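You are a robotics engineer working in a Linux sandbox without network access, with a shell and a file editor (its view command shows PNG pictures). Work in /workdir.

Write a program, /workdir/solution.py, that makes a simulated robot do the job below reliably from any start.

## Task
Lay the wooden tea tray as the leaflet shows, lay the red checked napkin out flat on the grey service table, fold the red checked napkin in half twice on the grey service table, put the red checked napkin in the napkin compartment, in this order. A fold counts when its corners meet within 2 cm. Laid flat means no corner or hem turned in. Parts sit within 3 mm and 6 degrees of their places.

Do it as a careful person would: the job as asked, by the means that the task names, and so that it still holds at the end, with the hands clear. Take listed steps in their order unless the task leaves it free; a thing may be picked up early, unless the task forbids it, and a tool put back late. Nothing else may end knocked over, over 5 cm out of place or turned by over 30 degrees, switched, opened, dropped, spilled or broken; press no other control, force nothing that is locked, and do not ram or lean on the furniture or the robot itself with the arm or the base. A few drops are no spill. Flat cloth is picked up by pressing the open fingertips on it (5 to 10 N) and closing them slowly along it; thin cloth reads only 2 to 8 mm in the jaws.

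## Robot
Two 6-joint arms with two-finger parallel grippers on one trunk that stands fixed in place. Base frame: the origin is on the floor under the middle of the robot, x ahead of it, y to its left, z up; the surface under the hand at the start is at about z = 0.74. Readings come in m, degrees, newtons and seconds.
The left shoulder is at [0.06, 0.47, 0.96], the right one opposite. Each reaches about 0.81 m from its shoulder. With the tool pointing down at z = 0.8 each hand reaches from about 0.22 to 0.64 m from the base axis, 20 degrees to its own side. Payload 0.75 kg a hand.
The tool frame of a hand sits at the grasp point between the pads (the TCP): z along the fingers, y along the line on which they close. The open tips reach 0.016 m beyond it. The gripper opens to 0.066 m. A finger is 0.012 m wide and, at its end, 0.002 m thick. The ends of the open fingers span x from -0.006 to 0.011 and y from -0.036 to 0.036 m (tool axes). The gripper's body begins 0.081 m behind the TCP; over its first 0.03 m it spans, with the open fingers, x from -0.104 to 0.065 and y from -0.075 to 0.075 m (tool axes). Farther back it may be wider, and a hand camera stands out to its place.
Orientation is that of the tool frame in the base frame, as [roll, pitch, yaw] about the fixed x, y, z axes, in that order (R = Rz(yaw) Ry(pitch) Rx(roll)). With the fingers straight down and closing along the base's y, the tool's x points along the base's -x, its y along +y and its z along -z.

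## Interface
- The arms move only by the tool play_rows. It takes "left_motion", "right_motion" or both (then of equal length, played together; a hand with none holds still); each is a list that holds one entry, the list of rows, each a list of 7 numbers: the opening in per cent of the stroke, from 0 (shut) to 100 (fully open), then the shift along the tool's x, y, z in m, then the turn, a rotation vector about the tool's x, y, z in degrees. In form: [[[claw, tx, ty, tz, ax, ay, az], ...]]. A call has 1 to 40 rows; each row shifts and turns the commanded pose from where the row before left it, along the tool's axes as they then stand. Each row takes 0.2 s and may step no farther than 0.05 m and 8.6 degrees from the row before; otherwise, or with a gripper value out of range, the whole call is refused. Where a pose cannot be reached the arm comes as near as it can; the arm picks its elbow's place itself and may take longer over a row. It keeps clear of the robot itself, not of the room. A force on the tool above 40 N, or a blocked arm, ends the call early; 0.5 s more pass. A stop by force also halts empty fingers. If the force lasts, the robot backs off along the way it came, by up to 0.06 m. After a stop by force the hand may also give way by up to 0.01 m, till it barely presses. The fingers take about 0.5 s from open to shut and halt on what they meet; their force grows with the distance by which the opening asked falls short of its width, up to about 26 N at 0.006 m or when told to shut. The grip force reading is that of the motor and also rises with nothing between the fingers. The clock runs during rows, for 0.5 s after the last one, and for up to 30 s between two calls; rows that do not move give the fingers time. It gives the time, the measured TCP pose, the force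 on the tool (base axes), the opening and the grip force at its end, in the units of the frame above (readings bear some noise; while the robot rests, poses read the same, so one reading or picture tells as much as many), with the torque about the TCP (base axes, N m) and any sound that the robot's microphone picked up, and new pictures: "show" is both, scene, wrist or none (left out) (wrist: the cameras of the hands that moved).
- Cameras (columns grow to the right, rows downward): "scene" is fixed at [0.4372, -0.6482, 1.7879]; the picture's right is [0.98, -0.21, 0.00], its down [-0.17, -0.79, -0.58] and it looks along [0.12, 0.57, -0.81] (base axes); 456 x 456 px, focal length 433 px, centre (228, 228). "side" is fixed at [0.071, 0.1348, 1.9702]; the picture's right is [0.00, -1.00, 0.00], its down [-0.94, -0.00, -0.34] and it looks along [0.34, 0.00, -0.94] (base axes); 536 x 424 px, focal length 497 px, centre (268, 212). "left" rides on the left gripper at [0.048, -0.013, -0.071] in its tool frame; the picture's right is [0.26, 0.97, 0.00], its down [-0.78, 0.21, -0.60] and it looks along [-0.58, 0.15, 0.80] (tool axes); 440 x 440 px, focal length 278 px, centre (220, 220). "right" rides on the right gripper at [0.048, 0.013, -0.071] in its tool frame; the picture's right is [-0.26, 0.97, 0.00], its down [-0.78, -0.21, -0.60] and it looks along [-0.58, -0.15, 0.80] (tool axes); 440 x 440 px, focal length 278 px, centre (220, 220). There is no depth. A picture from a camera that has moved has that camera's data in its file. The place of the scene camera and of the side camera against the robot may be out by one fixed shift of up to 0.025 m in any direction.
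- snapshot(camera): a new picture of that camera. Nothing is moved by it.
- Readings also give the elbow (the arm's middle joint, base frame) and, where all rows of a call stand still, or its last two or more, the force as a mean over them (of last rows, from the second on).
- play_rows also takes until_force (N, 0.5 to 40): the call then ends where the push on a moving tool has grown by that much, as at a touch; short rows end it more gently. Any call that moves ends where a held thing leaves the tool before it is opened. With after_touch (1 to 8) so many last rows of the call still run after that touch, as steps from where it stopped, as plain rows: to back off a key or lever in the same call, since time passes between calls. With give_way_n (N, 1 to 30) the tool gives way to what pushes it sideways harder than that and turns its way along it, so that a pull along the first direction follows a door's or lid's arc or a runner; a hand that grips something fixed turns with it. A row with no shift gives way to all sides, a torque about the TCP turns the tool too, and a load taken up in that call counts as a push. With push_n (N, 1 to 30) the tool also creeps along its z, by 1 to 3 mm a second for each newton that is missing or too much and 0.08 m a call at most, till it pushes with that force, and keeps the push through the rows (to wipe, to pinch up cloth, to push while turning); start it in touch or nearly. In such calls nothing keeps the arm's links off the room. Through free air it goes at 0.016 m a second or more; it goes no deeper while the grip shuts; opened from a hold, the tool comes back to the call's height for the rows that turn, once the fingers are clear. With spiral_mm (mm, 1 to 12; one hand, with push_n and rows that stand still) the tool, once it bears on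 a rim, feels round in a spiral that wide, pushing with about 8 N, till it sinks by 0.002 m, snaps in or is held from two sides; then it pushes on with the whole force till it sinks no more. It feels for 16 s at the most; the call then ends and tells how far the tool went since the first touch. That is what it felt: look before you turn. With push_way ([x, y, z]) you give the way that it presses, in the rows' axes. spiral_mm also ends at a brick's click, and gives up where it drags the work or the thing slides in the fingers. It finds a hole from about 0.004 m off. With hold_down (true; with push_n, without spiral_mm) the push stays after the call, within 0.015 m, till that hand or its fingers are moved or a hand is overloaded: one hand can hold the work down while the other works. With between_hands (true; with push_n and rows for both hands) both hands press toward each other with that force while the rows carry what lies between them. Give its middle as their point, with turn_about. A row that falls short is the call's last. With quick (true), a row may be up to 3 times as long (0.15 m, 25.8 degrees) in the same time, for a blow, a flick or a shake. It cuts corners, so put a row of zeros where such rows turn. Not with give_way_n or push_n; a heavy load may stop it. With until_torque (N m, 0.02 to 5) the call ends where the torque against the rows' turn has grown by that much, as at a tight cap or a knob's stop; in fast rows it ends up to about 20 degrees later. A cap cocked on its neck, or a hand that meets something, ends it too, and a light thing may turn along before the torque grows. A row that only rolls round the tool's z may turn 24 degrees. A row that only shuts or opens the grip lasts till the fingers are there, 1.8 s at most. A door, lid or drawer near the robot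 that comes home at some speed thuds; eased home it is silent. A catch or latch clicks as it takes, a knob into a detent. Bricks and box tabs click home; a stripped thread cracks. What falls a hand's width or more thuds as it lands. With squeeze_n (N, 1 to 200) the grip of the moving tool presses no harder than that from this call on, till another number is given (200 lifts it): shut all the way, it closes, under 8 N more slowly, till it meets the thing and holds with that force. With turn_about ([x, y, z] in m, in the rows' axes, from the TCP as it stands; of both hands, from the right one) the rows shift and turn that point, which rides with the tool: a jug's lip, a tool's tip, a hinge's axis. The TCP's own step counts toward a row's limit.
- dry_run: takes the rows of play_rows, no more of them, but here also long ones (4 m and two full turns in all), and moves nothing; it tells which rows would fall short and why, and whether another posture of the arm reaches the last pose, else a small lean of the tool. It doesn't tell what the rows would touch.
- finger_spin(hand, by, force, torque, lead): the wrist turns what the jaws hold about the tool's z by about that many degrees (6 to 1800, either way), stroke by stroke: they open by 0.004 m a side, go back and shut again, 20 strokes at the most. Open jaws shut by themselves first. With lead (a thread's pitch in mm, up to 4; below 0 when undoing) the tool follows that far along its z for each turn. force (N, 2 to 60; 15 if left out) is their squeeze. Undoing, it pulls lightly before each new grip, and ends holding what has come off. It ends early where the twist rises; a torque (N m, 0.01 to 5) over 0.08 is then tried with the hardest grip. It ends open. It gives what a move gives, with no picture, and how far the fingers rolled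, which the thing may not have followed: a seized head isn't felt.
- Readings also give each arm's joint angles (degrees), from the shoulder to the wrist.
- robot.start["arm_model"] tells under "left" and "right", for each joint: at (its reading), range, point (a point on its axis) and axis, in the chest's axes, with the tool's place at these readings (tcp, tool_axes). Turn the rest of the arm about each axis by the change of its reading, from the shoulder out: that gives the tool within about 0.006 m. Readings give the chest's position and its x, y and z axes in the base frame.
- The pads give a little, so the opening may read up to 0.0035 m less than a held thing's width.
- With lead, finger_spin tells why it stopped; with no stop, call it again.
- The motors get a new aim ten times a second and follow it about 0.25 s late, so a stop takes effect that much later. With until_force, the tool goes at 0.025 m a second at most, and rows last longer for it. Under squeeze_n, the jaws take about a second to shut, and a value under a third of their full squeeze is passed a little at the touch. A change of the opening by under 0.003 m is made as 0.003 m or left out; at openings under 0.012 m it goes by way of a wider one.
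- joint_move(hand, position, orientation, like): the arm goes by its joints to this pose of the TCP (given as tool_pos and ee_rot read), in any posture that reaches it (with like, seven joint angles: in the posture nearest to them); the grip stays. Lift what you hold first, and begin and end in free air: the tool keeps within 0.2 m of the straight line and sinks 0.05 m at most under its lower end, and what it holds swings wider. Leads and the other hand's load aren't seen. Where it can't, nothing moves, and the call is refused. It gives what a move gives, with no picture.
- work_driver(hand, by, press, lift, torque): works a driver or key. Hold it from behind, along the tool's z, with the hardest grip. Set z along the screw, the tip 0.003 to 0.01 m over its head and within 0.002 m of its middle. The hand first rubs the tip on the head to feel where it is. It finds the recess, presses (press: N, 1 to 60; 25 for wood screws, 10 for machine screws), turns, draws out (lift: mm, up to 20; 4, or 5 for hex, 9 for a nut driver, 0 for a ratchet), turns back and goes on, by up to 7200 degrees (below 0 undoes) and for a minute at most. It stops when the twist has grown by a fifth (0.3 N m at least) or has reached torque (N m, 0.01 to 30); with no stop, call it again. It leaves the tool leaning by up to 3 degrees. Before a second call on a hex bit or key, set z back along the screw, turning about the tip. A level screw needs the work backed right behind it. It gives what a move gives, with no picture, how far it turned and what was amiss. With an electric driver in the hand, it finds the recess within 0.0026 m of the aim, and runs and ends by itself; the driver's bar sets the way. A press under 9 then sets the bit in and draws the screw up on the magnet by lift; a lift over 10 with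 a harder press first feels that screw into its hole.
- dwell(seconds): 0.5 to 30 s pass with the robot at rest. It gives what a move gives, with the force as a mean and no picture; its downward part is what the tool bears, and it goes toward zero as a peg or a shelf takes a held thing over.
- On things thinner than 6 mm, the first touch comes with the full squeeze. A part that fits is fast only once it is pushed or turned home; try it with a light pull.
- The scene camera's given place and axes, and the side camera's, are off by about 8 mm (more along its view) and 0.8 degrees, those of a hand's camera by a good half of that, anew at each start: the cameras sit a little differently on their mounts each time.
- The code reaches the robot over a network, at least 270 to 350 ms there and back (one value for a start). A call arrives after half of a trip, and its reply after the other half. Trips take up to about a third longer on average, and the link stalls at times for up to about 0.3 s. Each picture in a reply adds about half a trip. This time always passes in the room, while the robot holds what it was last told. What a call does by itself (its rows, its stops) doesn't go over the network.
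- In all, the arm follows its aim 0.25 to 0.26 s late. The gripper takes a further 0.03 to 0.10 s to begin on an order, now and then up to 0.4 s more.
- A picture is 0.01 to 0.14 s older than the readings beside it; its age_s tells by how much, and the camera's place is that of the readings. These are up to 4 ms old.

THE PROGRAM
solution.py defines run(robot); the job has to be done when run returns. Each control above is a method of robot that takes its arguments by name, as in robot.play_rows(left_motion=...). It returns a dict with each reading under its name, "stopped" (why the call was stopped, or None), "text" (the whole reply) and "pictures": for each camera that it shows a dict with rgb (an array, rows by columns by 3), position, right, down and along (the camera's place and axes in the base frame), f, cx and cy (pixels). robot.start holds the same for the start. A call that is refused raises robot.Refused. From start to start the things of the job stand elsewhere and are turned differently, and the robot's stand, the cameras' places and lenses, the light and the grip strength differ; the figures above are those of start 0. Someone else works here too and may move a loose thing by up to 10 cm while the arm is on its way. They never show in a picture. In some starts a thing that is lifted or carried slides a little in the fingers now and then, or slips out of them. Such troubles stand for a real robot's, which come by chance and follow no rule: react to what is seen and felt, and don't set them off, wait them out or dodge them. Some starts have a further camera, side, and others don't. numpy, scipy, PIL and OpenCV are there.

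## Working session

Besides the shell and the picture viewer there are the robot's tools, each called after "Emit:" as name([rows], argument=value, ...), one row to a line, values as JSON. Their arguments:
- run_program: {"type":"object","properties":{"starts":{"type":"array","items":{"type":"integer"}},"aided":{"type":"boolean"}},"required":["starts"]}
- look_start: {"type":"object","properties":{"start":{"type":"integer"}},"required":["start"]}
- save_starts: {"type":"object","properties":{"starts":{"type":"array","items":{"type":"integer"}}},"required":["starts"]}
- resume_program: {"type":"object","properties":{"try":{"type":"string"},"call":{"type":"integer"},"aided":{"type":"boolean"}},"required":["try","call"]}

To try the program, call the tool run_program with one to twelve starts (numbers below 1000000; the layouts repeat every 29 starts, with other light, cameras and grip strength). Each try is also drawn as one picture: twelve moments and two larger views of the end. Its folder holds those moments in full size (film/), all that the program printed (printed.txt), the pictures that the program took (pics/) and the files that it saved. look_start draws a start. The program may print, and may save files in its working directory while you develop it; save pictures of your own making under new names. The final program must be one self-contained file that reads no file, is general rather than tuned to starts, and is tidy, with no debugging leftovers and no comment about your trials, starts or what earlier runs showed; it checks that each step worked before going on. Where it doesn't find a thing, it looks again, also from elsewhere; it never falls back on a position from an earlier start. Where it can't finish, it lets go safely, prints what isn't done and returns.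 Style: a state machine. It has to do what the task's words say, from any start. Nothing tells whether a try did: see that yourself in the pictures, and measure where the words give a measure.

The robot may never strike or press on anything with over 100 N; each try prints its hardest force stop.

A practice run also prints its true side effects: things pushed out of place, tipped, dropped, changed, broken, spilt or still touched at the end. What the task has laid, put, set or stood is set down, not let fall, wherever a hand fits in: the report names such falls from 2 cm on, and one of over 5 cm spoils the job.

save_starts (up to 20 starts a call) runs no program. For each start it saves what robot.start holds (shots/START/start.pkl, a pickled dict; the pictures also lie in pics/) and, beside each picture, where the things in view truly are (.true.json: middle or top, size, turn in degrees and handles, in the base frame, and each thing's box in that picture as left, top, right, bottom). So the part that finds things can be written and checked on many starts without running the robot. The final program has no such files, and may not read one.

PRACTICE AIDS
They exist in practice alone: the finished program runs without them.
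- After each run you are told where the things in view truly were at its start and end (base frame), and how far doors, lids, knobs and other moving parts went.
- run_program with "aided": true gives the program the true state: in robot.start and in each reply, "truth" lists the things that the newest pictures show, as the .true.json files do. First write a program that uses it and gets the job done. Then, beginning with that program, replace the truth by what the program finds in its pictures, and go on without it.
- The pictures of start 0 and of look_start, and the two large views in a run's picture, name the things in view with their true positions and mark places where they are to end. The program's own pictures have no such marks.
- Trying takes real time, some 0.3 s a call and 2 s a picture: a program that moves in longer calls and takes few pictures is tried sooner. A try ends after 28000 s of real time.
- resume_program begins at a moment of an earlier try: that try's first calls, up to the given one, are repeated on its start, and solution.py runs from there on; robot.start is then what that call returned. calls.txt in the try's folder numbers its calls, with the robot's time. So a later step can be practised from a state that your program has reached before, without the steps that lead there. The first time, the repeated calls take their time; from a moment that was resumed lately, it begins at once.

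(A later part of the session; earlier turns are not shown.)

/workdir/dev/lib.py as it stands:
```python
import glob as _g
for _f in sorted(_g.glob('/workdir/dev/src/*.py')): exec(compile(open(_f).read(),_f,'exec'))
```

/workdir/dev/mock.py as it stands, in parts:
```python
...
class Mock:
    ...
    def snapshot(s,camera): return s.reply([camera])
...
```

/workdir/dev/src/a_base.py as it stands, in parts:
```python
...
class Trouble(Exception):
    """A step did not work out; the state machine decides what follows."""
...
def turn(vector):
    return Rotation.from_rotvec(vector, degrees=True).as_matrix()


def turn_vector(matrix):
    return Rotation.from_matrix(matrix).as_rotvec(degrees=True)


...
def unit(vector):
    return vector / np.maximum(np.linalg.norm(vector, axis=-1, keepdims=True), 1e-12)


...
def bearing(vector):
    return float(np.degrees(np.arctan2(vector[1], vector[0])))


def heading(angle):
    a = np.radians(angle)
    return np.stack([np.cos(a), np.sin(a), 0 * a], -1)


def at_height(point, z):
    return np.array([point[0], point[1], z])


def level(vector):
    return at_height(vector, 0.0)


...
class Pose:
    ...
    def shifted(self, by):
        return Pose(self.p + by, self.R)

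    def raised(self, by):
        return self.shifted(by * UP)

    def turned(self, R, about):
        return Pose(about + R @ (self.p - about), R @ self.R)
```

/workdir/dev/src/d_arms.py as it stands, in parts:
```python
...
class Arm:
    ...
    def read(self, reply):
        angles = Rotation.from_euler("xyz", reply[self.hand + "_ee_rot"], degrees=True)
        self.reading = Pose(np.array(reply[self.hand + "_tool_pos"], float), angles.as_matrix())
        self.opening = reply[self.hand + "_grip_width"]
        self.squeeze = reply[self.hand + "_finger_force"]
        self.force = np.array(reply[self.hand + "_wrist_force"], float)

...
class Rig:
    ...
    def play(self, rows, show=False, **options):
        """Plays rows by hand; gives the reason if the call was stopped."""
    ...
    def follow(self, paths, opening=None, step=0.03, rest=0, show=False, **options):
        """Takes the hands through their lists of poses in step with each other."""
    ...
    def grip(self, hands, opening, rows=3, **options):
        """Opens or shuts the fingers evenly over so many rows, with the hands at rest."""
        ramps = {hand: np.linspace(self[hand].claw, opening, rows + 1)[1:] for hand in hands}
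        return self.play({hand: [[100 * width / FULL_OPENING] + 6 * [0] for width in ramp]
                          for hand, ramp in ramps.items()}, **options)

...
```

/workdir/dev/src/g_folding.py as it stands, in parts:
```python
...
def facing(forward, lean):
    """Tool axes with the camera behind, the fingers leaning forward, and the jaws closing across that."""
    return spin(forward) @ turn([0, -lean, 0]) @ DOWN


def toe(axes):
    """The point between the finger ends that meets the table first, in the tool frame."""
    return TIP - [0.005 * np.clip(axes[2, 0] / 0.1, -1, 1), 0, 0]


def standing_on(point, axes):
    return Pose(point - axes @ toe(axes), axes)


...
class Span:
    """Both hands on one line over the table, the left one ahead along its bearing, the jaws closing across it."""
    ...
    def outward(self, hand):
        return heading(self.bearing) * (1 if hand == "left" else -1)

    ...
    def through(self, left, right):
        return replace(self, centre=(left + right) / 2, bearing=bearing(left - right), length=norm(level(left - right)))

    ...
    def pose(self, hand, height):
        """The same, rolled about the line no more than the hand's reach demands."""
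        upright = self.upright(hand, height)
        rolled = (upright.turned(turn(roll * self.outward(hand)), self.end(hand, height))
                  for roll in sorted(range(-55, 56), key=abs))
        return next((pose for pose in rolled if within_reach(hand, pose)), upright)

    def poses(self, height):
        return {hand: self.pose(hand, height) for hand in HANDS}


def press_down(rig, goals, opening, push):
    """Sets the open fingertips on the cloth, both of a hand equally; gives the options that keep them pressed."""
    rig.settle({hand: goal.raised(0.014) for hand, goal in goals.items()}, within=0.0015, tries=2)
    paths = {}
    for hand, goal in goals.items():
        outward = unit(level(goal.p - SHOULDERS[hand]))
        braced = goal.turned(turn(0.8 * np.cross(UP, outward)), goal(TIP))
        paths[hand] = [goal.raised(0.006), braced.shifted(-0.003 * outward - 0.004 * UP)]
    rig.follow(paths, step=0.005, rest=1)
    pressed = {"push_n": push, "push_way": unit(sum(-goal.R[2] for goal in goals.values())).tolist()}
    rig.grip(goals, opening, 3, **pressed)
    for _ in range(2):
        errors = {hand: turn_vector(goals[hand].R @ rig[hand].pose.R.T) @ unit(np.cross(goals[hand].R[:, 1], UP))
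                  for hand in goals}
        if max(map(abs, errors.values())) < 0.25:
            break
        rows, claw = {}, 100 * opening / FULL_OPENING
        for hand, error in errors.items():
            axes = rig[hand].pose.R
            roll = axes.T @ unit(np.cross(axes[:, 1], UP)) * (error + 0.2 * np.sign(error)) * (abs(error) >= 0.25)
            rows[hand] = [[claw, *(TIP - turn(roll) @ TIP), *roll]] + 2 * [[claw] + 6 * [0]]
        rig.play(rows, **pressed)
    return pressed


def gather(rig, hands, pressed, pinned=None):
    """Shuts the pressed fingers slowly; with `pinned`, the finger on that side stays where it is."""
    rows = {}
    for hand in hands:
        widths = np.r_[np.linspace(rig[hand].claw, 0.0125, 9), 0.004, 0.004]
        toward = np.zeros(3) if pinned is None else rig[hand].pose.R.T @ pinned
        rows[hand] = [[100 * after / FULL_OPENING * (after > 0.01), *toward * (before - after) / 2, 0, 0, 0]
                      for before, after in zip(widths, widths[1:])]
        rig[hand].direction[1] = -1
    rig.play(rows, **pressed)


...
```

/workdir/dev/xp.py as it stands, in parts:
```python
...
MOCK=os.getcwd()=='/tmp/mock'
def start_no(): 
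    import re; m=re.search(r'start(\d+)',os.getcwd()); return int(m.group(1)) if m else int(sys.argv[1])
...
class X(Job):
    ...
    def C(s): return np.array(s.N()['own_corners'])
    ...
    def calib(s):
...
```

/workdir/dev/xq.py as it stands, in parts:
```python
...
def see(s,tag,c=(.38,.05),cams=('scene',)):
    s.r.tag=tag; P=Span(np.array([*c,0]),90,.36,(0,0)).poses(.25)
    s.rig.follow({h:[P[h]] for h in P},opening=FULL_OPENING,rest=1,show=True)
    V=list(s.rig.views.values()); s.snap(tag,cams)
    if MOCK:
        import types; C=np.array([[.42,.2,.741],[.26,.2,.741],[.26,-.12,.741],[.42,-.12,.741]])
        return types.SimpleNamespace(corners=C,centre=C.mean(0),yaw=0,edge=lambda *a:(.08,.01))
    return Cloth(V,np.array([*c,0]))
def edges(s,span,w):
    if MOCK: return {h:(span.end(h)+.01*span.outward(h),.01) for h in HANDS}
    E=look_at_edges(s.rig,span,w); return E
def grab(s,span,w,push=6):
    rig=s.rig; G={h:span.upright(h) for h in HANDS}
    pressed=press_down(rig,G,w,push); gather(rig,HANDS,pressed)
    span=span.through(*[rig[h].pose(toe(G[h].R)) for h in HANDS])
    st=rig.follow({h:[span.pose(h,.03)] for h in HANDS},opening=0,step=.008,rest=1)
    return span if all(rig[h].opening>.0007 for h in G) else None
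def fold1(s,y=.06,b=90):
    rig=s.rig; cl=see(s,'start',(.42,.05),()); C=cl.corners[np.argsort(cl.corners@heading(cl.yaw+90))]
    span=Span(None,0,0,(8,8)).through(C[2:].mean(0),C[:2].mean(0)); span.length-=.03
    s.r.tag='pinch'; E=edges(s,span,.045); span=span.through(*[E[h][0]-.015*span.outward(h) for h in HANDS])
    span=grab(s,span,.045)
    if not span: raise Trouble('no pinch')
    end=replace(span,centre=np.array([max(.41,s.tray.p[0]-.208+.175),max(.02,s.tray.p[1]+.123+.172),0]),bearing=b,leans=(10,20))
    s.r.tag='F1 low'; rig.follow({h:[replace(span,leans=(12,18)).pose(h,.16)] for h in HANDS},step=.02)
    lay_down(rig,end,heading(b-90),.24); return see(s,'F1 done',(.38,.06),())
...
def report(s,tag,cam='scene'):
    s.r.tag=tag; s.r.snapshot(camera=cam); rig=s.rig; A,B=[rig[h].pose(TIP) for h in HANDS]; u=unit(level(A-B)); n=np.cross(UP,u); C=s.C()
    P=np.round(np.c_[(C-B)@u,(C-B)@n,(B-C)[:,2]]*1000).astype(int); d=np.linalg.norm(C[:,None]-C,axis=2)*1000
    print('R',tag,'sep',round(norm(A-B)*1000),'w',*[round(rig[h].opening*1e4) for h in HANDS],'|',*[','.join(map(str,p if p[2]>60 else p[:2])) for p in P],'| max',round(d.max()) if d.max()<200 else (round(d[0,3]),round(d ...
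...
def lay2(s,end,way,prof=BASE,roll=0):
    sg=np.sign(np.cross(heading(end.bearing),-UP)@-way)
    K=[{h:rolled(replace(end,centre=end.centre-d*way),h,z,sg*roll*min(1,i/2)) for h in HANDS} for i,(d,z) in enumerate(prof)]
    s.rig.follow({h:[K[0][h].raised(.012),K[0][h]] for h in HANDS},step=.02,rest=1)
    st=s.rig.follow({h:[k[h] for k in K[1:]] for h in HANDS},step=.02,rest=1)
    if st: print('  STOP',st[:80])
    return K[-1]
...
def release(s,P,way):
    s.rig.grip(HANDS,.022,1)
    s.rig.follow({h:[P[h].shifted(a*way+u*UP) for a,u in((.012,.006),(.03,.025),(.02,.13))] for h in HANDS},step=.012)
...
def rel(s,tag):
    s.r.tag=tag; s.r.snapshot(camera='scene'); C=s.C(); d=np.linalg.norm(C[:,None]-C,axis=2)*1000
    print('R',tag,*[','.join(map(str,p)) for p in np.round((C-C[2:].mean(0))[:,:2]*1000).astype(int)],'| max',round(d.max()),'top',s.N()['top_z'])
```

View /workdir/view/a.png

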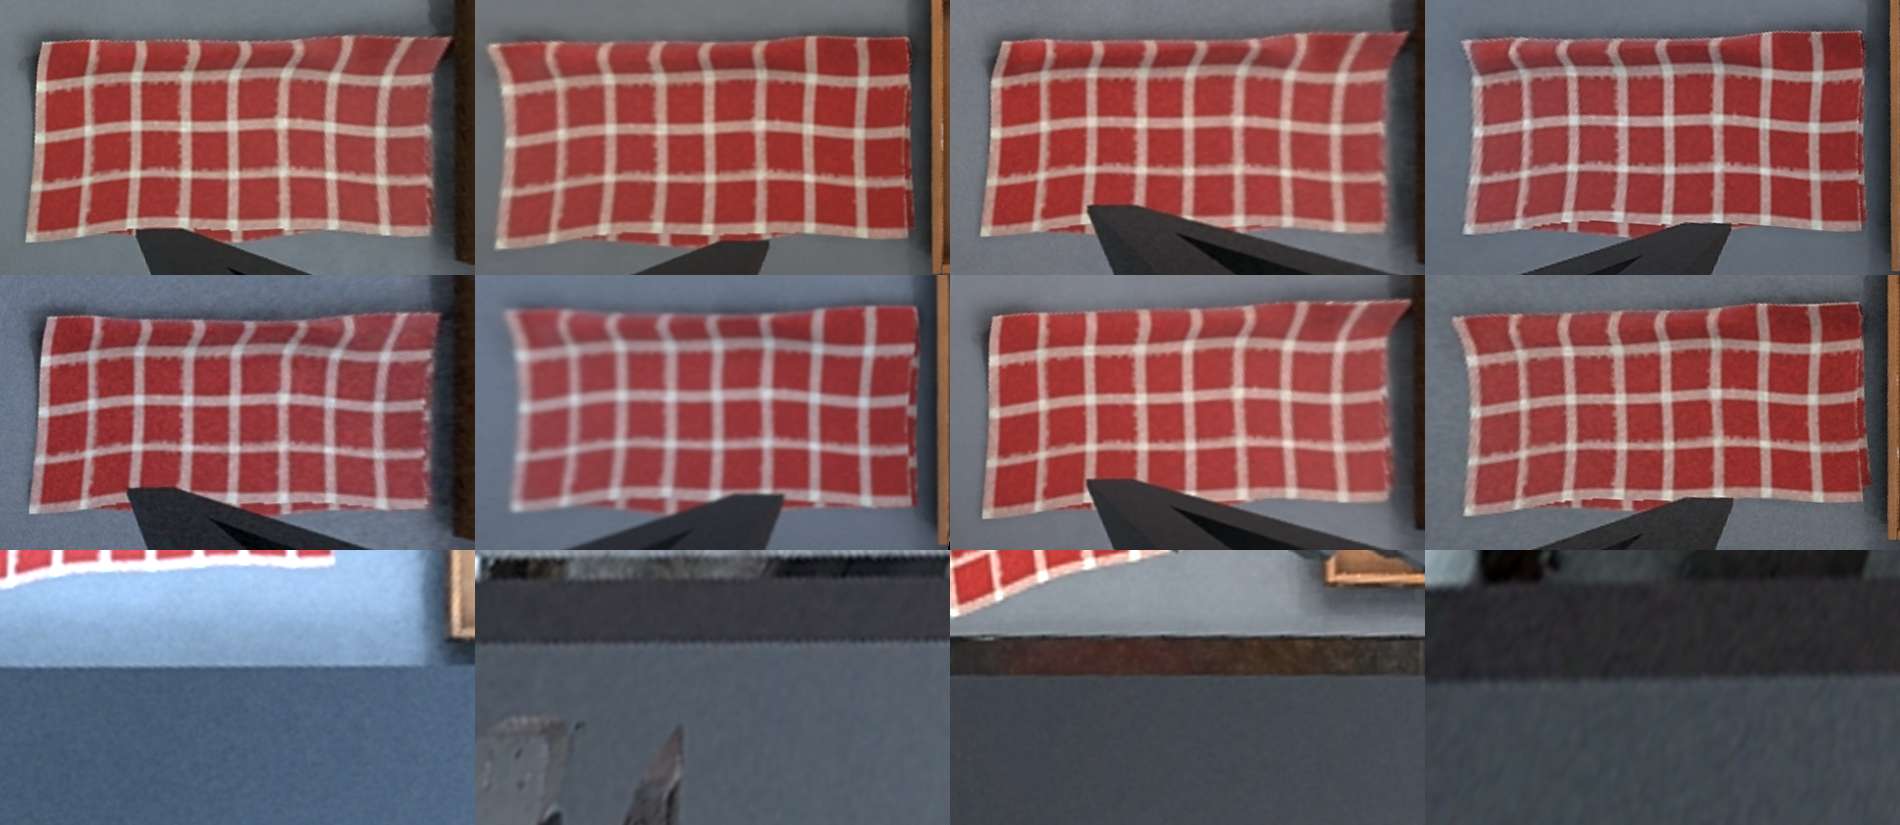

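```bash
cd /workdir/dev; python3 - <<'E'
import re
p='src/g_folding.py'; t=open(p).read()
old=t[t.index("    rig.grip(goals, opening, 3, **pressed)\n"):t.index("def gather")]
new='''    rig.grip(goals, opening, 3, **pressed)
    level_fingers(rig, goals, pressed)
    return pressed


def level_fingers(rig, goals, pressed):
    """Rocks the pressed hands until the line between the fingertips slopes as in the goal poses."""
    for _ in range(2):
        errors = {hand: turn_vector(goals[hand].R @ rig[hand].pose.R.T) @ unit(np.cross(goals[hand].R[:, 1], UP))
                  for hand in goals}
        if max(map(abs, errors.values())) < 0.25:
            return
        rows = {}
        for hand, error in errors.items():
            axes, claw = rig[hand].pose.R, 100 * rig[hand].claw / FULL_OPENING
            roll = axes.T @ unit(np.cross(axes[:, 1], UP)) * (error + 0.2 * np.sign(error)) * (abs(error) >= 0.25)
            rows[hand] = [[claw, *(TIP - turn(roll) @ TIP), *roll]] + 2 * [[claw] + 6 * [0]]
        rig.play(rows, **pressed)


'''
open(p,'w').write(t.replace(old,new))
E
cat >> xq.py <<'E'
COMB=((.26,.158),(.17,.135),(.10,.09),(.04,.037),(0,.012))
def fold1b(s,x,y,prof=COMB,li=.012,shift=0):
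    rig=s.rig; cl=see(s,'start',(.42,.05),()); C=cl.corners[np.argsort(cl.corners@heading(cl.yaw+90))]
    if not MOCK: C=s.C()[[1,2,0,3]]
    span=Span(None,0,0,(8,8)).through(C[2:].mean(0),C[:2].mean(0)); span.length-=.03; span.centre=span.centre-shift*heading(span.bearing-90)
    s.r.tag='pinch'; E=edges(s,span,.045); span=span.through(E['left'][0]-li*span.outward('left'),E['right'][0]-.012*span.outward('right'))
    span=grab(s,span,.045)
    if not span: raise Trouble('no pinch')
    end=replace(span,centre=np.array([x,y,0]),bearing=90,leans=(10,20)); way=heading(0)
    rig.follow({h:[replace(span,leans=(12,18)).pose(h,.17)] for h in HANDS},step=.02)
    P=lay2(s,end,way,prof); report(s,'F1 low'); release(s,P,way)
def double(s,outer,n,w,drop,push,nudge,lean=10,extra=0):
    """outer: where the outer finger's pad lands; n: inward; drop: outer finger lower by"""
    rig=s.rig; h='right'; R=facing(bearing(n)-90,lean); ax=np.cross(UP,n)
    inner=at_height(outer+w*n,TABLE_Z+.001); flat=standing_on(inner-w/2*n,R)
    G=flat.turned(turn(-np.degrees(drop/w)*ax),inner)
    rig.go(h,G.raised(.04).shifted(-nudge*n),opening=w)
    if nudge>0:
        A=flat.turned(turn(3*ax),inner); pressed=press_down(rig,{h:A.shifted(-nudge*n)},w,3)
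        for k in range(2):
            err=(A.p-rig[h].pose.p)@n
            if err>.001: rig.go(h,rig[h].pose.shifted((err+.001)*n),step=.005,rest=1,**pressed)
        P=rig[h].pose; pressed['push_n']=push
        rig.go(h,P.turned(G.R@P.R.T,P(toe(R))+w/2*n),rest=1,**pressed); level_fingers(rig,{h:G},pressed)
    else: pressed=press_down(rig,{h:G},w,push)
    p0=rig[h].pose(toe(R)); roll=np.degrees(rig[h].pose.R[2,1]); s.r.snapshot(camera=h)
    gather(rig,[h],pressed,n*(1+extra)); p1=rig[h].pose(toe(R)); w1=rig[h].opening
    rig.go(h,standing_on(at_height(p1,TABLE_Z+.04),R),opening=0,step=.01,rest=1,show=True)
    return R,p1,'land %.1f z%.1f roll %.1f inner moved %.1f w %.1f/%.1f'%((p0-w/2*n-outer)@n*1000,(p0[2]-.74)*1000,roll,((p1-p0)@n+w1/2-w/2)*1000,w1*1000,rig[h].opening*1000)
E
cat > ../solution.py <<'E'
import sys; sys.path.insert(0,'/workdir/dev')
from harness import wrap as hwrap
from xq import *
def main(robot):
    s=X(robot); s.calib(); rig=s.rig; k=start_no(); i=[8,9,15,17,21,25,37,38,44,46,50,54].index(k)
    fold1b(s,max(.42,s.tray.p[0]-.208+.19),.085); rig.go('left',PARKED['left']); rel(s,'F1 done')
    sets=[(.035,.001,6,.009),(.035,.002,6,.009),(.035,.001,12,.009),(.045,.0015,10,.009),(.035,.002,12,.013),(.035,.0003,10,.013),(.028,.001,10,.009),(.045,.003,8,.013),(.035,.0015,10,0),(.045,0,22,None)]
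    for j in range(5):
        w,drop,push,want=sets[(i*3+j*7)%10 if j else i%9]; C=s.C(); n=unit(level(C[3]-C[2])); e=np.cross(n,UP); E=(C[1]-C[2])@n
        base=C[2]+e*(max(0,(C[1]-C[2])@e)+.011); nudge=np.clip(want-E,0,.016) if want else 0
        outer=base+n*(.0065 if want else .0045 if want==0 else max(E,0)+.008); s.r.tag=f'T{j}'
        R,p1,txt=double(s,outer,n,w,drop,push,nudge if nudge>.001 else 0); D=s.C()
        print('T w%.0f drop%.1f push%d want%s E%.0f,%.0f nudge%.0f'%(w*1000,drop*1000,push,want,E*1000,(C[1]-C[2])@e*1000,nudge*1000),txt,'z top %.0f low %.0f'%((D[1,2]-.74)*1000,(D[2,2]-.74)*1000),'far',np.round((D-C)[[0,3]]@n*1000))
        back=standing_on(at_height(p1-.012*n,TABLE_Z+.008),R); rig.go('right',back,step=.015); rig.grip(['right'],.035,1)
        rig.go('right',back.shifted(-.015*n).raised(.012),back.shifted(-.02*n).raised(.10),step=.02,show=True)
    print('done')
run=hwrap(main)
E
python3 mock.py 9; cat /tmp/mock/out.txt | cut -c1-150
```

```text
done | real 1
calls 95 time 196.80000000000007
start [[0.236, 0.186], [0.317, -0.126], [0.631, -0.052], [0.55, 0.261]] top 0.742 open 1.0 d [322, 323, 323, 323, 461, 452]
R F1 low sep 275 w 20 20 | 238,188 -74,106 1,-208 314,-126 | max (323, 323)
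R F1 done -355,81 -274,-230 40,-156 -40,156 | max 461 top 0.742
T w35 drop2.0 push6 want0.009 E7,-323 nudge2 land -0.1 z13.9 roll 3.1 inner moved -1.1 w 2.0/2.0 z top 1 low 1 far [0. 0.]
T w35 drop1.0 push6 want0.009 E7,-323 nudge2 land -0.1 z14.2 roll 1.4 inner moved -1.2 w 2.0/2.0 z top 1 low 1 far [0. 0.]
T w45 drop3.0 push8 want0.013 E7,-323 nudge6 land -0.4 z13.0 roll 3.6 inner moved -1.2 w 2.0/2.0 z top 1 low 1 far [0. 0.]
T w35 drop2.0 push12 want0.013 E7,-323 nudge6 land -1.1 z-2.0 roll 3.5 inner moved -1.1 w 2.0/2.0 z top 1 low 1 far [0. 0.]
T w35 drop2.0 push6 want0.009 E7,-323 nudge2 land -0.1 z13.5 roll 3.1 inner moved -1.1 w 2.0/2.0 z top 1 low 1 far [0. 0.]
done
```

Emit:
run_program(starts=[8,9,15,17,21,25,37,38,44,46,50,54], aided=true)

```text
start 8: the program ran to its end; ended at 166 s after 89 calls; force stops 0; side effects: none; picture: runs/015_start8/film.png
truly, at the start (base frame, m): small steel teapot middle [0.56, 0.443, 0.78], turned 32.0 degrees; tea infuser middle [0.292, 0.388, 0.764], turned -69.0 degrees; teapot lid middle [0.387, 0.442, 0.755], turned -68.0 degrees; clay cup middle [0.42, 0.318, 0.771], turned -158.0 degrees; red checked napkin middle [0.433, 0.08, 0.741], its own corners [[0.254, 0.235, 0.741], [0.279, -0.087, 0.741], [0.601, -0.069, 0.744], [0.576, 0.253, 0.741]], 100% lying open; grey service table top [0.52, 0.04, 0.74], turned -90.0 degrees; napkin compartment top [0.319, -0.305, 0.746], turned -90.0 degrees; wooden tea tray middle [0.388, -0.305, 0.753], turned -90.0 degrees
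truly, at the end (base frame, m): small steel teapot middle [0.56, 0.443, 0.78], turned 32.0 degrees; tea infuser middle [0.292, 0.388, 0.764], turned -69.0 degrees; teapot lid middle [0.387, 0.442, 0.755], turned -68.0 degrees; clay cup middle [0.42, 0.318, 0.771], turned -158.0 degrees; red checked napkin middle [0.354, 0.102, 0.742], its own corners [[0.264, 0.257, 0.741], [0.279, -0.035, 0.745], [0.274, -0.031, 0.741], [0.293, 0.267, 0.741]], 51% lying open; grey service table top [0.52, 0.04, 0.74], turned -90.0 degrees; napkin compartment top [0.319, -0.305, 0.746], turned -90.0 degrees; wooden tea tray middle [0.388, -0.305, 0.753], turned -90.0 degrees; tea tray leaflet middle [0.704, -0.167, 0.873], turned -83.0 degrees
done | real 871

start 9: the program ran to its end; ended at 175 s after 90 calls; force stops 0; side effects: none; picture: runs/015_start9/film.png
truly, at the start (base frame, m): small steel teapot middle [0.533, 0.534, 0.78], turned -125.0 degrees; tea infuser middle [0.425, 0.307, 0.764], turned 35.0 degrees; teapot lid middle [0.285, 0.337, 0.755], turned 0.0 degrees; clay cup middle [0.36, 0.516, 0.771], turned 153.0 degrees; red checked napkin middle [0.439, 0.065, 0.74], its own corners [[0.236, 0.186, 0.741], [0.317, -0.126, 0.741], [0.631, -0.052, 0.741], [0.55, 0.261, 0.741]], 100% lying open; grey service table top [0.57, 0.09, 0.74], turned -90.0 degrees; napkin compartment top [0.369, -0.255, 0.746], turned -90.0 degrees; wooden tea tray middle [0.438, -0.255, 0.753], turned -90.0 degrees
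truly, at the end (base frame, m): small steel teapot middle [0.533, 0.534, 0.78], turned -125.0 degrees; tea infuser middle [0.425, 0.307, 0.764], turned 35.0 degrees; teapot lid middle [0.285, 0.337, 0.755], turned 0.0 degrees; clay cup middle [0.36, 0.516, 0.771], turned 153.0 degrees; red checked napkin middle [0.36, 0.093, 0.744], its own corners [[0.279, 0.25, 0.741], [0.307, -0.016, 0.769], [0.293, -0.016, 0.744], [0.289, 0.246, 0.741]], 47% lying open; grey service table top [0.57, 0.09, 0.74], turned -90.0 degrees; napkin compartment top [0.369, -0.255, 0.746], turned -90.0 degrees; wooden tea tray middle [0.438, -0.255, 0.753], turned -90.0 degrees; tea tray leaflet middle [0.774, -0.092, 0.873], turned -92.0 degrees
done | real 924

start 15: the program ran to its end; ended at 171 s after 92 calls; force stops 0; side effects: none; picture: runs/015_start15/film.png
truly, at the start (base frame, m): small steel teapot middle [0.591, 0.38, 0.78], turned -140.0 degrees; tea infuser middle [0.345, 0.328, 0.764], turned -103.0 degrees; teapot lid middle [0.457, 0.404, 0.755], turned -177.0 degrees; clay cup middle [0.439, 0.546, 0.771], turned 44.0 degrees; red checked napkin middle [0.467, 0.069, 0.74], its own corners [[0.267, 0.196, 0.741], [0.339, -0.119, 0.741], [0.655, -0.053, 0.746], [0.583, 0.262, 0.741]], 100% lying open; grey service table top [0.57, 0.09, 0.74], turned -90.0 degrees; napkin compartment top [0.369, -0.255, 0.746], turned -90.0 degrees; wooden tea tray middle [0.438, -0.255, 0.753], turned -90.0 degrees
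truly, at the end (base frame, m): small steel teapot middle [0.591, 0.38, 0.78], turned -140.0 degrees; tea infuser middle [0.345, 0.328, 0.764], turned -103.0 degrees; teapot lid middle [0.457, 0.404, 0.755], turned -177.0 degrees; clay cup middle [0.439, 0.546, 0.771], turned 44.0 degrees; red checked napkin middle [0.361, 0.111, 0.745], its own corners [[0.275, 0.257, 0.741], [0.286, 0.015, 0.741], [0.281, 0.036, 0.741], [0.306, 0.268, 0.741]], 45% lying open; grey service table top [0.57, 0.09, 0.74], turned -90.0 degrees; napkin compartment top [0.369, -0.255, 0.746], turned -90.0 degrees; wooden tea tray middle [0.438, -0.255, 0.753], turned -90.0 degrees
done | real 900

start 17: the program ran to its end; ended at 185 s after 96 calls; force stops 0; side effects: none; picture: runs/015_start17/film.png
truly, at the start (base frame, m): small steel teapot middle [0.604, 0.325, 0.78], turned -82.0 degrees; tea infuser middle [0.387, 0.353, 0.764], turned -89.0 degrees; teapot lid middle [0.368, 0.518, 0.755], turned 15.0 degrees; clay cup middle [0.497, 0.596, 0.771], turned 27.0 degrees; red checked napkin middle [0.412, 0.103, 0.74], its own corners [[0.209, 0.225, 0.74], [0.289, -0.088, 0.741], [0.604, -0.014, 0.741], [0.523, 0.299, 0.741]], 100% lying open; grey service table top [0.57, 0.09, 0.74], turned -90.0 degrees; napkin compartment top [0.369, -0.255, 0.746], turned -90.0 degrees; wooden tea tray middle [0.438, -0.255, 0.753], turned -90.0 degrees
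truly, at the end (base frame, m): small steel teapot middle [0.604, 0.325, 0.78], turned -82.0 degrees; tea infuser middle [0.387, 0.353, 0.764], turned -89.0 degrees; teapot lid middle [0.368, 0.518, 0.755], turned 15.0 degrees; clay cup middle [0.497, 0.596, 0.771], turned 27.0 degrees; red checked napkin middle [0.364, 0.134, 0.745], its own corners [[0.3, 0.295, 0.741], [0.306, 0.024, 0.746], [0.269, 0.063, 0.741], [0.308, 0.29, 0.741]], 45% lying open; grey service table top [0.57, 0.09, 0.74], turned -90.0 degrees; napkin compartment top [0.369, -0.255, 0.746], turned -90.0 degrees; wooden tea tray middle [0.438, -0.255, 0.753], turned -90.0 degrees
done | real 988

start 21: the program ran to its end; ended at 166 s after 85 calls; force stops 0; side effects: none; picture: runs/015_start21/film.png
truly, at the start (base frame, m): small steel teapot middle [0.552, 0.508, 0.78], turned -7.0 degrees; tea infuser middle [0.471, 0.34, 0.764], turned 47.0 degrees; teapot lid middle [0.632, 0.29, 0.755], turned 68.0 degrees; clay cup middle [0.289, 0.48, 0.771], turned 123.0 degrees; red checked napkin middle [0.453, 0.127, 0.74], its own corners [[0.279, 0.287, 0.741], [0.294, -0.035, 0.741], [0.617, -0.027, 0.741], [0.602, 0.296, 0.741]], 100% lying open; grey service table top [0.57, 0.09, 0.74], turned -90.0 degrees; napkin compartment top [0.369, -0.255, 0.746], turned -90.0 degrees; wooden tea tray middle [0.438, -0.255, 0.753], turned -90.0 degrees
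truly, at the end (base frame, m): small steel teapot middle [0.552, 0.508, 0.78], turned -7.0 degrees; tea infuser middle [0.471, 0.34, 0.764], turned 47.0 degrees; teapot lid middle [0.632, 0.29, 0.755], turned 68.0 degrees; clay cup middle [0.289, 0.48, 0.771], turned 123.0 degrees; red checked napkin middle [0.355, 0.101, 0.744], its own corners [[0.28, 0.258, 0.741], [0.276, -0.017, 0.744], [0.294, -0.022, 0.741], [0.289, 0.256, 0.741]], 47% lying open; grey service table top [0.57, 0.09, 0.74], turned -90.0 degrees; napkin compartment top [0.369, -0.255, 0.746], turned -90.0 degrees; wooden tea tray middle [0.438, -0.255, 0.753], turned -90.0 degrees
done | real 858

start 25: the program ran to its end; ended at 174 s after 93 calls; force stops 0; side effects: none; picture: runs/015_start25/film.png
truly, at the start (base frame, m): small steel teapot middle [0.621, 0.435, 0.78], turned 65.0 degrees; tea infuser middle [0.486, 0.322, 0.764], turned 172.0 degrees; teapot lid middle [0.316, 0.312, 0.755], turned 99.0 degrees; clay cup middle [0.493, 0.578, 0.771], turned -99.0 degrees; red checked napkin middle [0.468, 0.088, 0.74], its own corners [[0.337, 0.285, 0.741], [0.276, -0.033, 0.741], [0.592, -0.1, 0.741], [0.653, 0.217, 0.741]], 100% lying open; grey service table top [0.57, 0.09, 0.74], turned -90.0 degrees; napkin compartment top [0.369, -0.255, 0.746], turned -90.0 degrees; wooden tea tray middle [0.438, -0.255, 0.753], turned -90.0 degrees
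truly, at the end (base frame, m): small steel teapot middle [0.621, 0.435, 0.78], turned 65.0 degrees; tea infuser middle [0.486, 0.322, 0.764], turned 172.0 degrees; teapot lid middle [0.316, 0.312, 0.755], turned 99.0 degrees; clay cup middle [0.493, 0.578, 0.771], turned -99.0 degrees; red checked napkin middle [0.36, 0.111, 0.743], its own corners [[0.292, 0.274, 0.741], [0.267, 0.005, 0.741], [0.265, 0.01, 0.741], [0.317, 0.253, 0.741]], 48% lying open; grey service table top [0.57, 0.09, 0.74], turned -90.0 degrees; napkin compartment top [0.369, -0.255, 0.746], turned -90.0 degrees; wooden tea tray middle [0.438, -0.255, 0.753], turned -90.0 degrees
done | real 900

start 37: the program ran to its end; ended at 175 s after 89 calls; force stops 0; side effects: none; picture: runs/015_start37/film.png
truly, at the start (base frame, m): small steel teapot middle [0.56, 0.443, 0.78], turned 32.0 degrees; tea infuser middle [0.292, 0.388, 0.764], turned -69.0 degrees; teapot lid middle [0.387, 0.442, 0.755], turned -68.0 degrees; clay cup middle [0.42, 0.318, 0.771], turned -158.0 degrees; red checked napkin middle [0.433, 0.08, 0.741], its own corners [[0.254, 0.235, 0.741], [0.279, -0.087, 0.741], [0.601, -0.069, 0.744], [0.576, 0.253, 0.741]], 100% lying open; grey service table top [0.52, 0.04, 0.74], turned -90.0 degrees; napkin compartment top [0.319, -0.305, 0.746], turned -90.0 degrees; wooden tea tray middle [0.388, -0.305, 0.753], turned -90.0 degrees
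truly, at the end (base frame, m): small steel teapot middle [0.56, 0.443, 0.78], turned 32.0 degrees; tea infuser middle [0.292, 0.388, 0.764], turned -69.0 degrees; teapot lid middle [0.387, 0.442, 0.755], turned -68.0 degrees; clay cup middle [0.42, 0.318, 0.771], turned -158.0 degrees; red checked napkin middle [0.347, 0.091, 0.744], its own corners [[0.252, 0.235, 0.741], [0.269, 0.004, 0.748], [0.267, 0.005, 0.75], [0.293, 0.252, 0.741]], 46% lying open; grey service table top [0.52, 0.04, 0.74], turned -90.0 degrees; napkin compartment top [0.319, -0.305, 0.746], turned -90.0 degrees; wooden tea tray middle [0.388, -0.305, 0.753], turned -90.0 degrees; tea tray leaflet middle [0.704, -0.167, 0.873], turned -83.0 degrees
done | real 901

start 38: the program ran to its end; ended at 161 s after 85 calls; force stops 0; side effects: none; picture: runs/015_start38/film.png
truly, at the start (base frame, m): small steel teapot middle [0.533, 0.534, 0.78], turned -125.0 degrees; tea infuser middle [0.425, 0.307, 0.764], turned 35.0 degrees; teapot lid middle [0.285, 0.337, 0.755], turned 0.0 degrees; clay cup middle [0.36, 0.516, 0.771], turned 153.0 degrees; red checked napkin middle [0.439, 0.065, 0.74], its own corners [[0.236, 0.186, 0.741], [0.317, -0.126, 0.741], [0.631, -0.052, 0.741], [0.55, 0.261, 0.741]], 100% lying open; grey service table top [0.57, 0.09, 0.74], turned -90.0 degrees; napkin compartment top [0.369, -0.255, 0.746], turned -90.0 degrees; wooden tea tray middle [0.438, -0.255, 0.753], turned -90.0 degrees
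truly, at the end (base frame, m): small steel teapot middle [0.533, 0.534, 0.78], turned -125.0 degrees; tea infuser middle [0.425, 0.307, 0.764], turned 35.0 degrees; teapot lid middle [0.285, 0.337, 0.755], turned 0.0 degrees; clay cup middle [0.36, 0.516, 0.771], turned 153.0 degrees; red checked napkin middle [0.348, 0.086, 0.743], its own corners [[0.262, 0.24, 0.741], [0.295, -0.028, 0.75], [0.273, -0.023, 0.741], [0.286, 0.249, 0.741]], 48% lying open; grey service table top [0.57, 0.09, 0.74], turned -90.0 degrees; napkin compartment top [0.369, -0.255, 0.746], turned -90.0 degrees; wooden tea tray middle [0.438, -0.255, 0.753], turned -90.0 degrees
done | real 910

start 44: the program ran to its end; ended at 164 s after 86 calls; force stops 0; side effects: none; picture: runs/015_start44/film.png
truly, at the start (base frame, m): small steel teapot middle [0.591, 0.38, 0.78], turned -140.0 degrees; tea infuser middle [0.345, 0.328, 0.764], turned -103.0 degrees; teapot lid middle [0.457, 0.404, 0.755], turned -177.0 degrees; clay cup middle [0.439, 0.546, 0.771], turned 44.0 degrees; red checked napkin middle [0.467, 0.069, 0.74], its own corners [[0.267, 0.196, 0.741], [0.339, -0.119, 0.741], [0.655, -0.053, 0.746], [0.583, 0.262, 0.741]], 100% lying open; grey service table top [0.57, 0.09, 0.74], turned -90.0 degrees; napkin compartment top [0.369, -0.255, 0.746], turned -90.0 degrees; wooden tea tray middle [0.438, -0.255, 0.753], turned -90.0 degrees
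truly, at the end (base frame, m): small steel teapot middle [0.591, 0.38, 0.78], turned -140.0 degrees; tea infuser middle [0.345, 0.328, 0.764], turned -103.0 degrees; teapot lid middle [0.457, 0.404, 0.755], turned -177.0 degrees; clay cup middle [0.439, 0.546, 0.771], turned 44.0 degrees; red checked napkin middle [0.352, 0.096, 0.745], its own corners [[0.268, 0.246, 0.741], [0.301, -0.005, 0.741], [0.27, 0.017, 0.745], [0.281, 0.244, 0.741]], 43% lying open; grey service table top [0.57, 0.09, 0.74], turned -90.0 degrees; napkin compartment top [0.369, -0.255, 0.746], turned -90.0 degrees; wooden tea tray middle [0.438, -0.255, 0.753], turned -90.0 degrees
done | real 888

start 46: the program ran to its end; ended at 169 s after 85 calls; force stops 0; side effects: none; picture: runs/015_start46/film.png
truly, at the start (base frame, m): small steel teapot middle [0.604, 0.325, 0.78], turned -82.0 degrees; tea infuser middle [0.387, 0.353, 0.764], turned -89.0 degrees; teapot lid middle [0.368, 0.518, 0.755], turned 15.0 degrees; clay cup middle [0.497, 0.596, 0.771], turned 27.0 degrees; red checked napkin middle [0.412, 0.103, 0.74], its own corners [[0.209, 0.225, 0.74], [0.289, -0.088, 0.741], [0.604, -0.014, 0.741], [0.523, 0.299, 0.741]], 100% lying open; grey service table top [0.57, 0.09, 0.74], turned -90.0 degrees; napkin compartment top [0.369, -0.255, 0.746], turned -90.0 degrees; wooden tea tray middle [0.438, -0.255, 0.753], turned -90.0 degrees
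truly, at the end (base frame, m): small steel teapot middle [0.604, 0.325, 0.78], turned -82.0 degrees; tea infuser middle [0.387, 0.353, 0.764], turned -89.0 degrees; teapot lid middle [0.368, 0.518, 0.755], turned 15.0 degrees; clay cup middle [0.497, 0.596, 0.771], turned 27.0 degrees; red checked napkin middle [0.346, 0.095, 0.744], its own corners [[0.277, 0.255, 0.741], [0.265, -0.019, 0.754], [0.264, -0.004, 0.742], [0.29, 0.253, 0.741]], 47% lying open; grey service table top [0.57, 0.09, 0.74], turned -90.0 degrees; napkin compartment top [0.369, -0.255, 0.746], turned -90.0 degrees; wooden tea tray middle [0.438, -0.255, 0.753], turned -90.0 degrees
done | real 815

start 50: the program ran to its end; ended at 168 s after 90 calls; force stops 0; side effects: none; picture: runs/015_start50/film.png
truly, at the start (base frame, m): small steel teapot middle [0.552, 0.508, 0.78], turned -7.0 degrees; tea infuser middle [0.471, 0.34, 0.764], turned 47.0 degrees; teapot lid middle [0.632, 0.29, 0.755], turned 68.0 degrees; clay cup middle [0.289, 0.48, 0.771], turned 123.0 degrees; red checked napkin middle [0.453, 0.127, 0.74], its own corners [[0.279, 0.287, 0.741], [0.294, -0.035, 0.741], [0.617, -0.027, 0.741], [0.602, 0.296, 0.741]], 100% lying open; grey service table top [0.57, 0.09, 0.74], turned -90.0 degrees; napkin compartment top [0.369, -0.255, 0.746], turned -90.0 degrees; wooden tea tray middle [0.438, -0.255, 0.753], turned -90.0 degrees; tea tray leaflet middle [0.768, 0.002, 0.873], turned -86.0 degrees
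truly, at the end (base frame, m): small steel teapot middle [0.552, 0.508, 0.78], turned -7.0 degrees; tea infuser middle [0.471, 0.34, 0.764], turned 47.0 degrees; teapot lid middle [0.632, 0.29, 0.755], turned 68.0 degrees; clay cup middle [0.289, 0.48, 0.771], turned 123.0 degrees; red checked napkin middle [0.346, 0.108, 0.745], its own corners [[0.275, 0.26, 0.741], [0.249, 0.028, 0.748], [0.26, 0.061, 0.741], [0.286, 0.257, 0.741]], 45% lying open; grey service table top [0.57, 0.09, 0.74], turned -90.0 degrees; napkin compartment top [0.369, -0.255, 0.746], turned -90.0 degrees; wooden tea tray middle [0.438, -0.255, 0.753], turned -90.0 degrees
done | real 902

start 54: the program ran to its end; ended at 191 s after 97 calls; force stops 0; side effects: none; picture: runs/015_start54/film.png
truly, at the start (base frame, m): small steel teapot middle [0.621, 0.435, 0.78], turned 65.0 degrees; tea infuser middle [0.486, 0.322, 0.764], turned 172.0 degrees; teapot lid middle [0.316, 0.312, 0.755], turned 99.0 degrees; clay cup middle [0.493, 0.578, 0.771], turned -99.0 degrees; red checked napkin middle [0.468, 0.088, 0.74], its own corners [[0.337, 0.285, 0.741], [0.276, -0.033, 0.741], [0.592, -0.1, 0.741], [0.653, 0.217, 0.741]], 100% lying open; grey service table top [0.57, 0.09, 0.74], turned -90.0 degrees; napkin compartment top [0.369, -0.255, 0.746], turned -90.0 degrees; wooden tea tray middle [0.438, -0.255, 0.753], turned -90.0 degrees
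truly, at the end (base frame, m): small steel teapot middle [0.621, 0.435, 0.78], turned 65.0 degrees; tea infuser middle [0.486, 0.322, 0.764], turned 172.0 degrees; teapot lid middle [0.316, 0.312, 0.755], turned 99.0 degrees; clay cup middle [0.493, 0.578, 0.771], turned -99.0 degrees; red checked napkin middle [0.362, 0.132, 0.744], its own corners [[0.298, 0.291, 0.741], [0.278, 0.049, 0.742], [0.272, 0.052, 0.741], [0.307, 0.286, 0.741]], 45% lying open; grey service table top [0.57, 0.09, 0.74], turned -90.0 degrees; napkin compartment top [0.369, -0.255, 0.746], turned -90.0 degrees; wooden tea tray middle [0.438, -0.255, 0.753], turned -90.0 degrees
done | real 984
```

```bash
cd /workdir/dev; for k in 8 9 15 17 21 25 37 38 44 46 50 54; do echo "== $k $(grep 'R F1 low' ../runs/015_start$k/out.txt|cut -c10-)"; grep "^T\|STOP\|NOREACH" ../runs/015_start$k/out.txt | sed 's/^T //; s/want0.0/want/; s/inner moved/im/; s/far.*//'; done
```

```text
== 8 sep 285 w 23 23 | 314,144 -10,140 -15,139 309,135 | max (10, 5)
w35 drop1.0 push6 want09 E5,-1 nudge4 land 3.3 z4.2 roll 1.9 im -1.6 w 2.9/2.3 z top 38 low 5 
w45 drop3.0 push8 want13 E2,3 nudge11 land 4.5 z4.0 roll 3.6 im 5.1 w 10.4/10.3 z top 35 low 3 
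w35 drop2.0 push12 want13 E6,6 nudge7 land 8.0 z4.5 roll 2.7 im 2.0 w 11.2/10.9 z top 29 low 35 
w35 drop2.0 push6 want09 E-5,6 nudge14 land 4.7 z4.9 roll 3.4 im 4.7 w 11.2/11.1 z top 34 low 15 
w35 drop1.5 push10 want0 E18,6 nudge0 land 0.8 z4.4 roll 2.2 im -1.5 w 9.1/8.8 z top 39 low 1 
== 9 sep 288 w 16 20 | 310,139 -12,131 -17,125 307,130 | max (10, 8)
w35 drop2.0 push6 want09 E4,-6 nudge5 land 5.0 z4.8 roll 3.2 im -3.1 w 1.6/0.0 z top 1 low 1 
w35 drop1.0 push6 want09 E-3,-8 nudge12 land 4.0 z3.5 roll 1.8 im -0.1 w 2.4/2.0 z top 59 low 14 
w45 drop3.0 push8 want13 E13,8 nudge0 land 0.8 z4.9 roll 4.0 im -6.5 w 2.4/2.4 z top 54 low 5 
w35 drop2.0 push12 want13 E-0,11 nudge13 land 5.0 z3.3 roll 2.9 im 3.4 w 4.4/2.4 z top 63 low 39 
w35 drop2.0 push6 want09 E-2,10 nudge11 land 7.2 z3.7 roll 3.0 im -1.5 w 4.8/2.4 z top 67 low 43 
== 15 sep 286 w 19 26 | 316,134 -7,137 -10,139 313,122 | max (12, 4)
w35 drop1.0 push12 want09 E3,2 nudge6 land 4.4 z4.4 roll 1.9 im -0.6 w 3.2/1.9 z top 33 low 8 
w45 drop1.5 push10 want09 E2,5 nudge7 land 7.0 z4.5 roll 1.8 im -1.0 w 3.5/3.2 z top 39 low 36 
w35 drop1.0 push6 want09 E-7,6 nudge16 land 5.5 z5.1 roll 1.4 im -0.7 w 3.5/3.2 z top 32 low 25 
w45 drop3.0 push8 want13 E-3,6 nudge16 land 6.3 z5.7 roll 3.8 im -0.2 w 3.5/3.2 z top 37 low 39 
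w35 drop2.0 push12 want13 E-3,1 nudge16 land 9.1 z5.3 roll 3.1 im 0.8 w 4.8/2.9 z top 19 low 12 
== 17 sep 289 w 22 25 | 312,142 -11,140 -15,140 308,133 | max (10, 4)
w45 drop1.5 push10 want09 E4,-1 nudge5 land 8.8 z-0.1 roll 2.0 im -1.5 w 2.8/2.8 z top 37 low 34 
w28 drop1.0 push10 want09 E-2,-2 nudge11 land 7.1 z-0.1 roll 1.9 im -0.9 w 1.7/0.3 z top 1 low 1 
w45 drop1.5 push10 want09 E-7,8 nudge16 land 6.7 z0.3 roll 2.2 im -2.2 w 3.1/1.4 z top 45 low 1 
w35 drop1.0 push6 want09 E-26,5 nudge16 land 3.3 z0.3 roll 1.8 im 0.7 w 3.4/3.6 z top 5 low 1 
w45 drop3.0 push8 want13 E-31,35 nudge16 land 8.3 z1.1 roll 3.8 im -2.1 w 2.2/2.2 z top 7 low 1 
== 21 sep 289 w 22 24 | 316,140 -8,141 -11,140 313,131 | max (9, 3)
w35 drop2.0 push12 want13 E3,-0 nudge10 land 2.4 z-1.4 roll 3.5 im 2.7 w 3.5/3.5 z top 38 low 39 
w45 drop0.0 push22 wantNone E-1,1 nudge0 land 1.3 z-1.3 roll 0.2 im 0.4 w 6.2/3.0 z top 14 low 15 
w28 drop1.0 push10 want09 E-5,-1 nudge14 land 7.4 z-0.7 roll 1.8 im -3.9 w 0.8/0.3 z top 4 low 2 
w45 drop1.5 push10 want09 E-0,-1 nudge9 land 4.6 z-2.0 roll 2.1 im 2.1 w 4.1/2.4 z top 48 low 44 
w35 drop1.0 push6 want09 E-2,2 nudge11 land 5.1 z-2.3 roll 1.8 im 2.7 w 10.0/9.5 z top 43 low 42 
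== 25 sep 285 w 21 24 | 320,133 -3,139 -6,140 298,110 | max (32, 3)
w35 drop0.3 push10 want13 E3,1 nudge10 land 8.0 z3.2 roll 0.7 im -0.4 w 3.9/3.6 z top 37 low 33 
w35 drop1.0 push12 want09 E-2,0 nudge11 land 10.6 z3.0 roll 1.9 im 3.3 w 11.1/3.3 z top 42 low 36 
w45 drop0.0 push22 wantNone E-9,3 nudge0 land 5.4 z2.8 roll 0.1 im 1.7 w 5.1/3.6 z top 2 low 1 
w28 drop1.0 push10 want09 E-3,1 nudge12 land 7.8 z3.5 roll 2.3 im -2.0 w 0.0/0.0 z top 1 low 1 
w45 drop1.5 push10 want09 E-4,1 nudge13 land 6.4 z3.8 roll 1.9 im 0.2 w 3.3/3.3 z top 1 low 1 
== 37 sep 289 w 19 22 | 319,134 -3,144 -7,144 316,122 | max (12, 4)
w28 drop1.0 push10 want09 E4,-0 nudge5 land 6.5 z4.0 roll 1.8 im -1.1 w 1.9/1.9 z top 46 low 1 
w35 drop0.3 push10 want13 E-2,3 nudge15 land 8.2 z4.0 roll 0.6 im -1.6 w 3.2/2.6 z top 40 low 36 
w35 drop1.0 push12 want09 E3,4 nudge6 land 7.9 z4.3 roll 1.7 im -0.6 w 3.5/2.6 z top 56 low 33 
w45 drop0.0 push22 wantNone E-7,5 nudge0 land 5.3 z4.4 roll 0.2 im 0.3 w 2.9/2.9 z top 1 low 2 
w28 drop1.0 push10 want09 E-9,3 nudge16 land 9.2 z4.0 roll 2.2 im -0.1 w 3.5/2.9 z top 36 low 38 
== 38 sep 286 w 23 22 | 312,140 -11,140 -15,141 308,131 | max (10, 4)
w45 drop3.0 push8 want13 E4,1 nudge9 land 4.1 z4.5 roll 3.7 im 2.8 w 7.6/2.8 z top 41 low 26 
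w35 drop1.5 push10 want0 E-5,1 nudge0 land 2.6 z5.3 roll 2.7 im -1.4 w 3.1/3.0 z top 14 low 12 
w35 drop0.3 push10 want13 E-5,1 nudge16 land 5.0 z4.6 roll 0.6 im -1.0 w 3.2/1.0 z top 28 low 1 
w35 drop1.0 push12 want09 E5,2 nudge4 land 8.2 z4.5 roll 1.5 im 0.2 w 4.4/2.2 z top 32 low 27 
w45 drop0.0 push22 wantNone E-2,1 nudge0 land 7.4 z4.9 roll -0.1 im -1.8 w 4.0/2.8 z top 19 low 5 
== 44 sep 286 w 18 19 | 316,141 -8,143 -15,134 307,134 | max (11, 11)
w35 drop1.5 push10 want0 E7,-9 nudge0 land 1.5 z4.5 roll 2.6 im -3.7 w 3.2/3.0 z top 43 low 30 
w35 drop2.0 push6 want09 E-3,8 nudge12 land 5.1 z4.9 roll 3.2 im -0.7 w 3.7/3.6 z top 62 low 50 
w35 drop1.5 push10 want0 E-12,14 nudge0 land 4.3 z5.6 roll 2.3 im -2.5 w 2.4/1.6 z top 5 low 5 
w35 drop0.3 push10 want13 E-8,33 nudge16 land 7.9 z4.6 roll 0.8 im -1.8 w 1.9/1.8 z top 25 low 1 
w35 drop1.0 push12 want09 E-6,31 nudge15 land 10.0 z3.9 roll 2.0 im -0.5 w 2.9/1.9 z top 27 low 7 
== 46 sep 294 w 23 19 | 317,139 -7,141 -10,142 312,134 | max (7, 3)
w35 drop1.0 push6 want09 E3,-1 nudge6 land 5.1 z-1.1 roll 1.5 im -1.4 w 2.8/2.7 z top 51 low 44 
w35 drop2.0 push12 want13 E8,1 nudge5 land 4.5 z-0.7 roll 3.0 im 6.0 w 5.6/2.2 z top 55 low 42 
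w35 drop2.0 push6 want09 E17,-11 nudge0 land 0.6 z0.4 roll 3.0 im -3.1 w 2.6/0.0 z top 13 low 4 
w35 drop1.5 push10 want0 E8,-7 nudge0 land 0.1 z-0.6 roll 2.3 im -0.7 w 1.7/1.7 z top 49 low 5 
w35 drop0.3 push10 want13 E10,-7 nudge3 land 6.4 z-0.6 roll 0.6 im -2.0 w 1.8/1.8 z top 48 low 7 
== 50 sep 290 w 22 24 | 320,143 -4,145 -8,143 314,135 | max (10, 5)
w35 drop2.0 push6 want09 E4,-2 nudge5 land 4.5 z-0.6 roll 3.2 im -1.2 w 2.0/1.6 z top 52 low 1 
w45 drop3.0 push8 want13 E0,0 nudge13 land 3.5 z-1.3 roll 4.0 im 2.2 w 3.2/1.8 z top 67 low 1 
w35 drop2.0 push12 want13 E-17,-7 nudge16 land 7.7 z-0.9 roll 3.4 im -1.4 w 3.4/1.8 z top 34 low 1 
w35 drop2.0 push6 want09 E-25,-3 nudge16 land 9.5 z-1.6 roll 3.6 im -2.0 w 1.8/1.6 z top 19 low 1 
w35 drop1.5 push10 want0 E-14,-7 nudge0 land 1.1 z-3.2 roll 3.1 im -2.9 w 31.4/2.2 z top 8 low 1 
== 54 sep 284 w 21 21 | 317,138 -6,140 -9,142 313,129 | max (10, 5)
w35 drop1.0 push12 want09 E4,2 nudge5 land 9.3 z1.0 roll 2.1 im -2.1 w 3.9/3.1 z top 36 low 31 
w35 drop1.0 push6 want09 E-2,-1 nudge11 land 4.7 z1.2 roll 1.7 im -1.6 w 1.8/1.8 z top 25 low 1 
w45 drop3.0 push8 want13 E2,14 nudge11 land 7.3 z2.0 roll 3.7 im -1.3 w 2.9/2.9 z top 44 low 45 
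w35 drop2.0 push12 want13 E-1,11 nudge14 land 9.8 z1.8 roll 3.3 im -0.5 w 1.8/1.8 z top 25 low 4 
w35 drop2.0 push6 want09 E-4,6 nudge13 land 6.9 z2.1 roll 3.6 im -0.3 w 2.6/2.3 z top 34 low 1 
```

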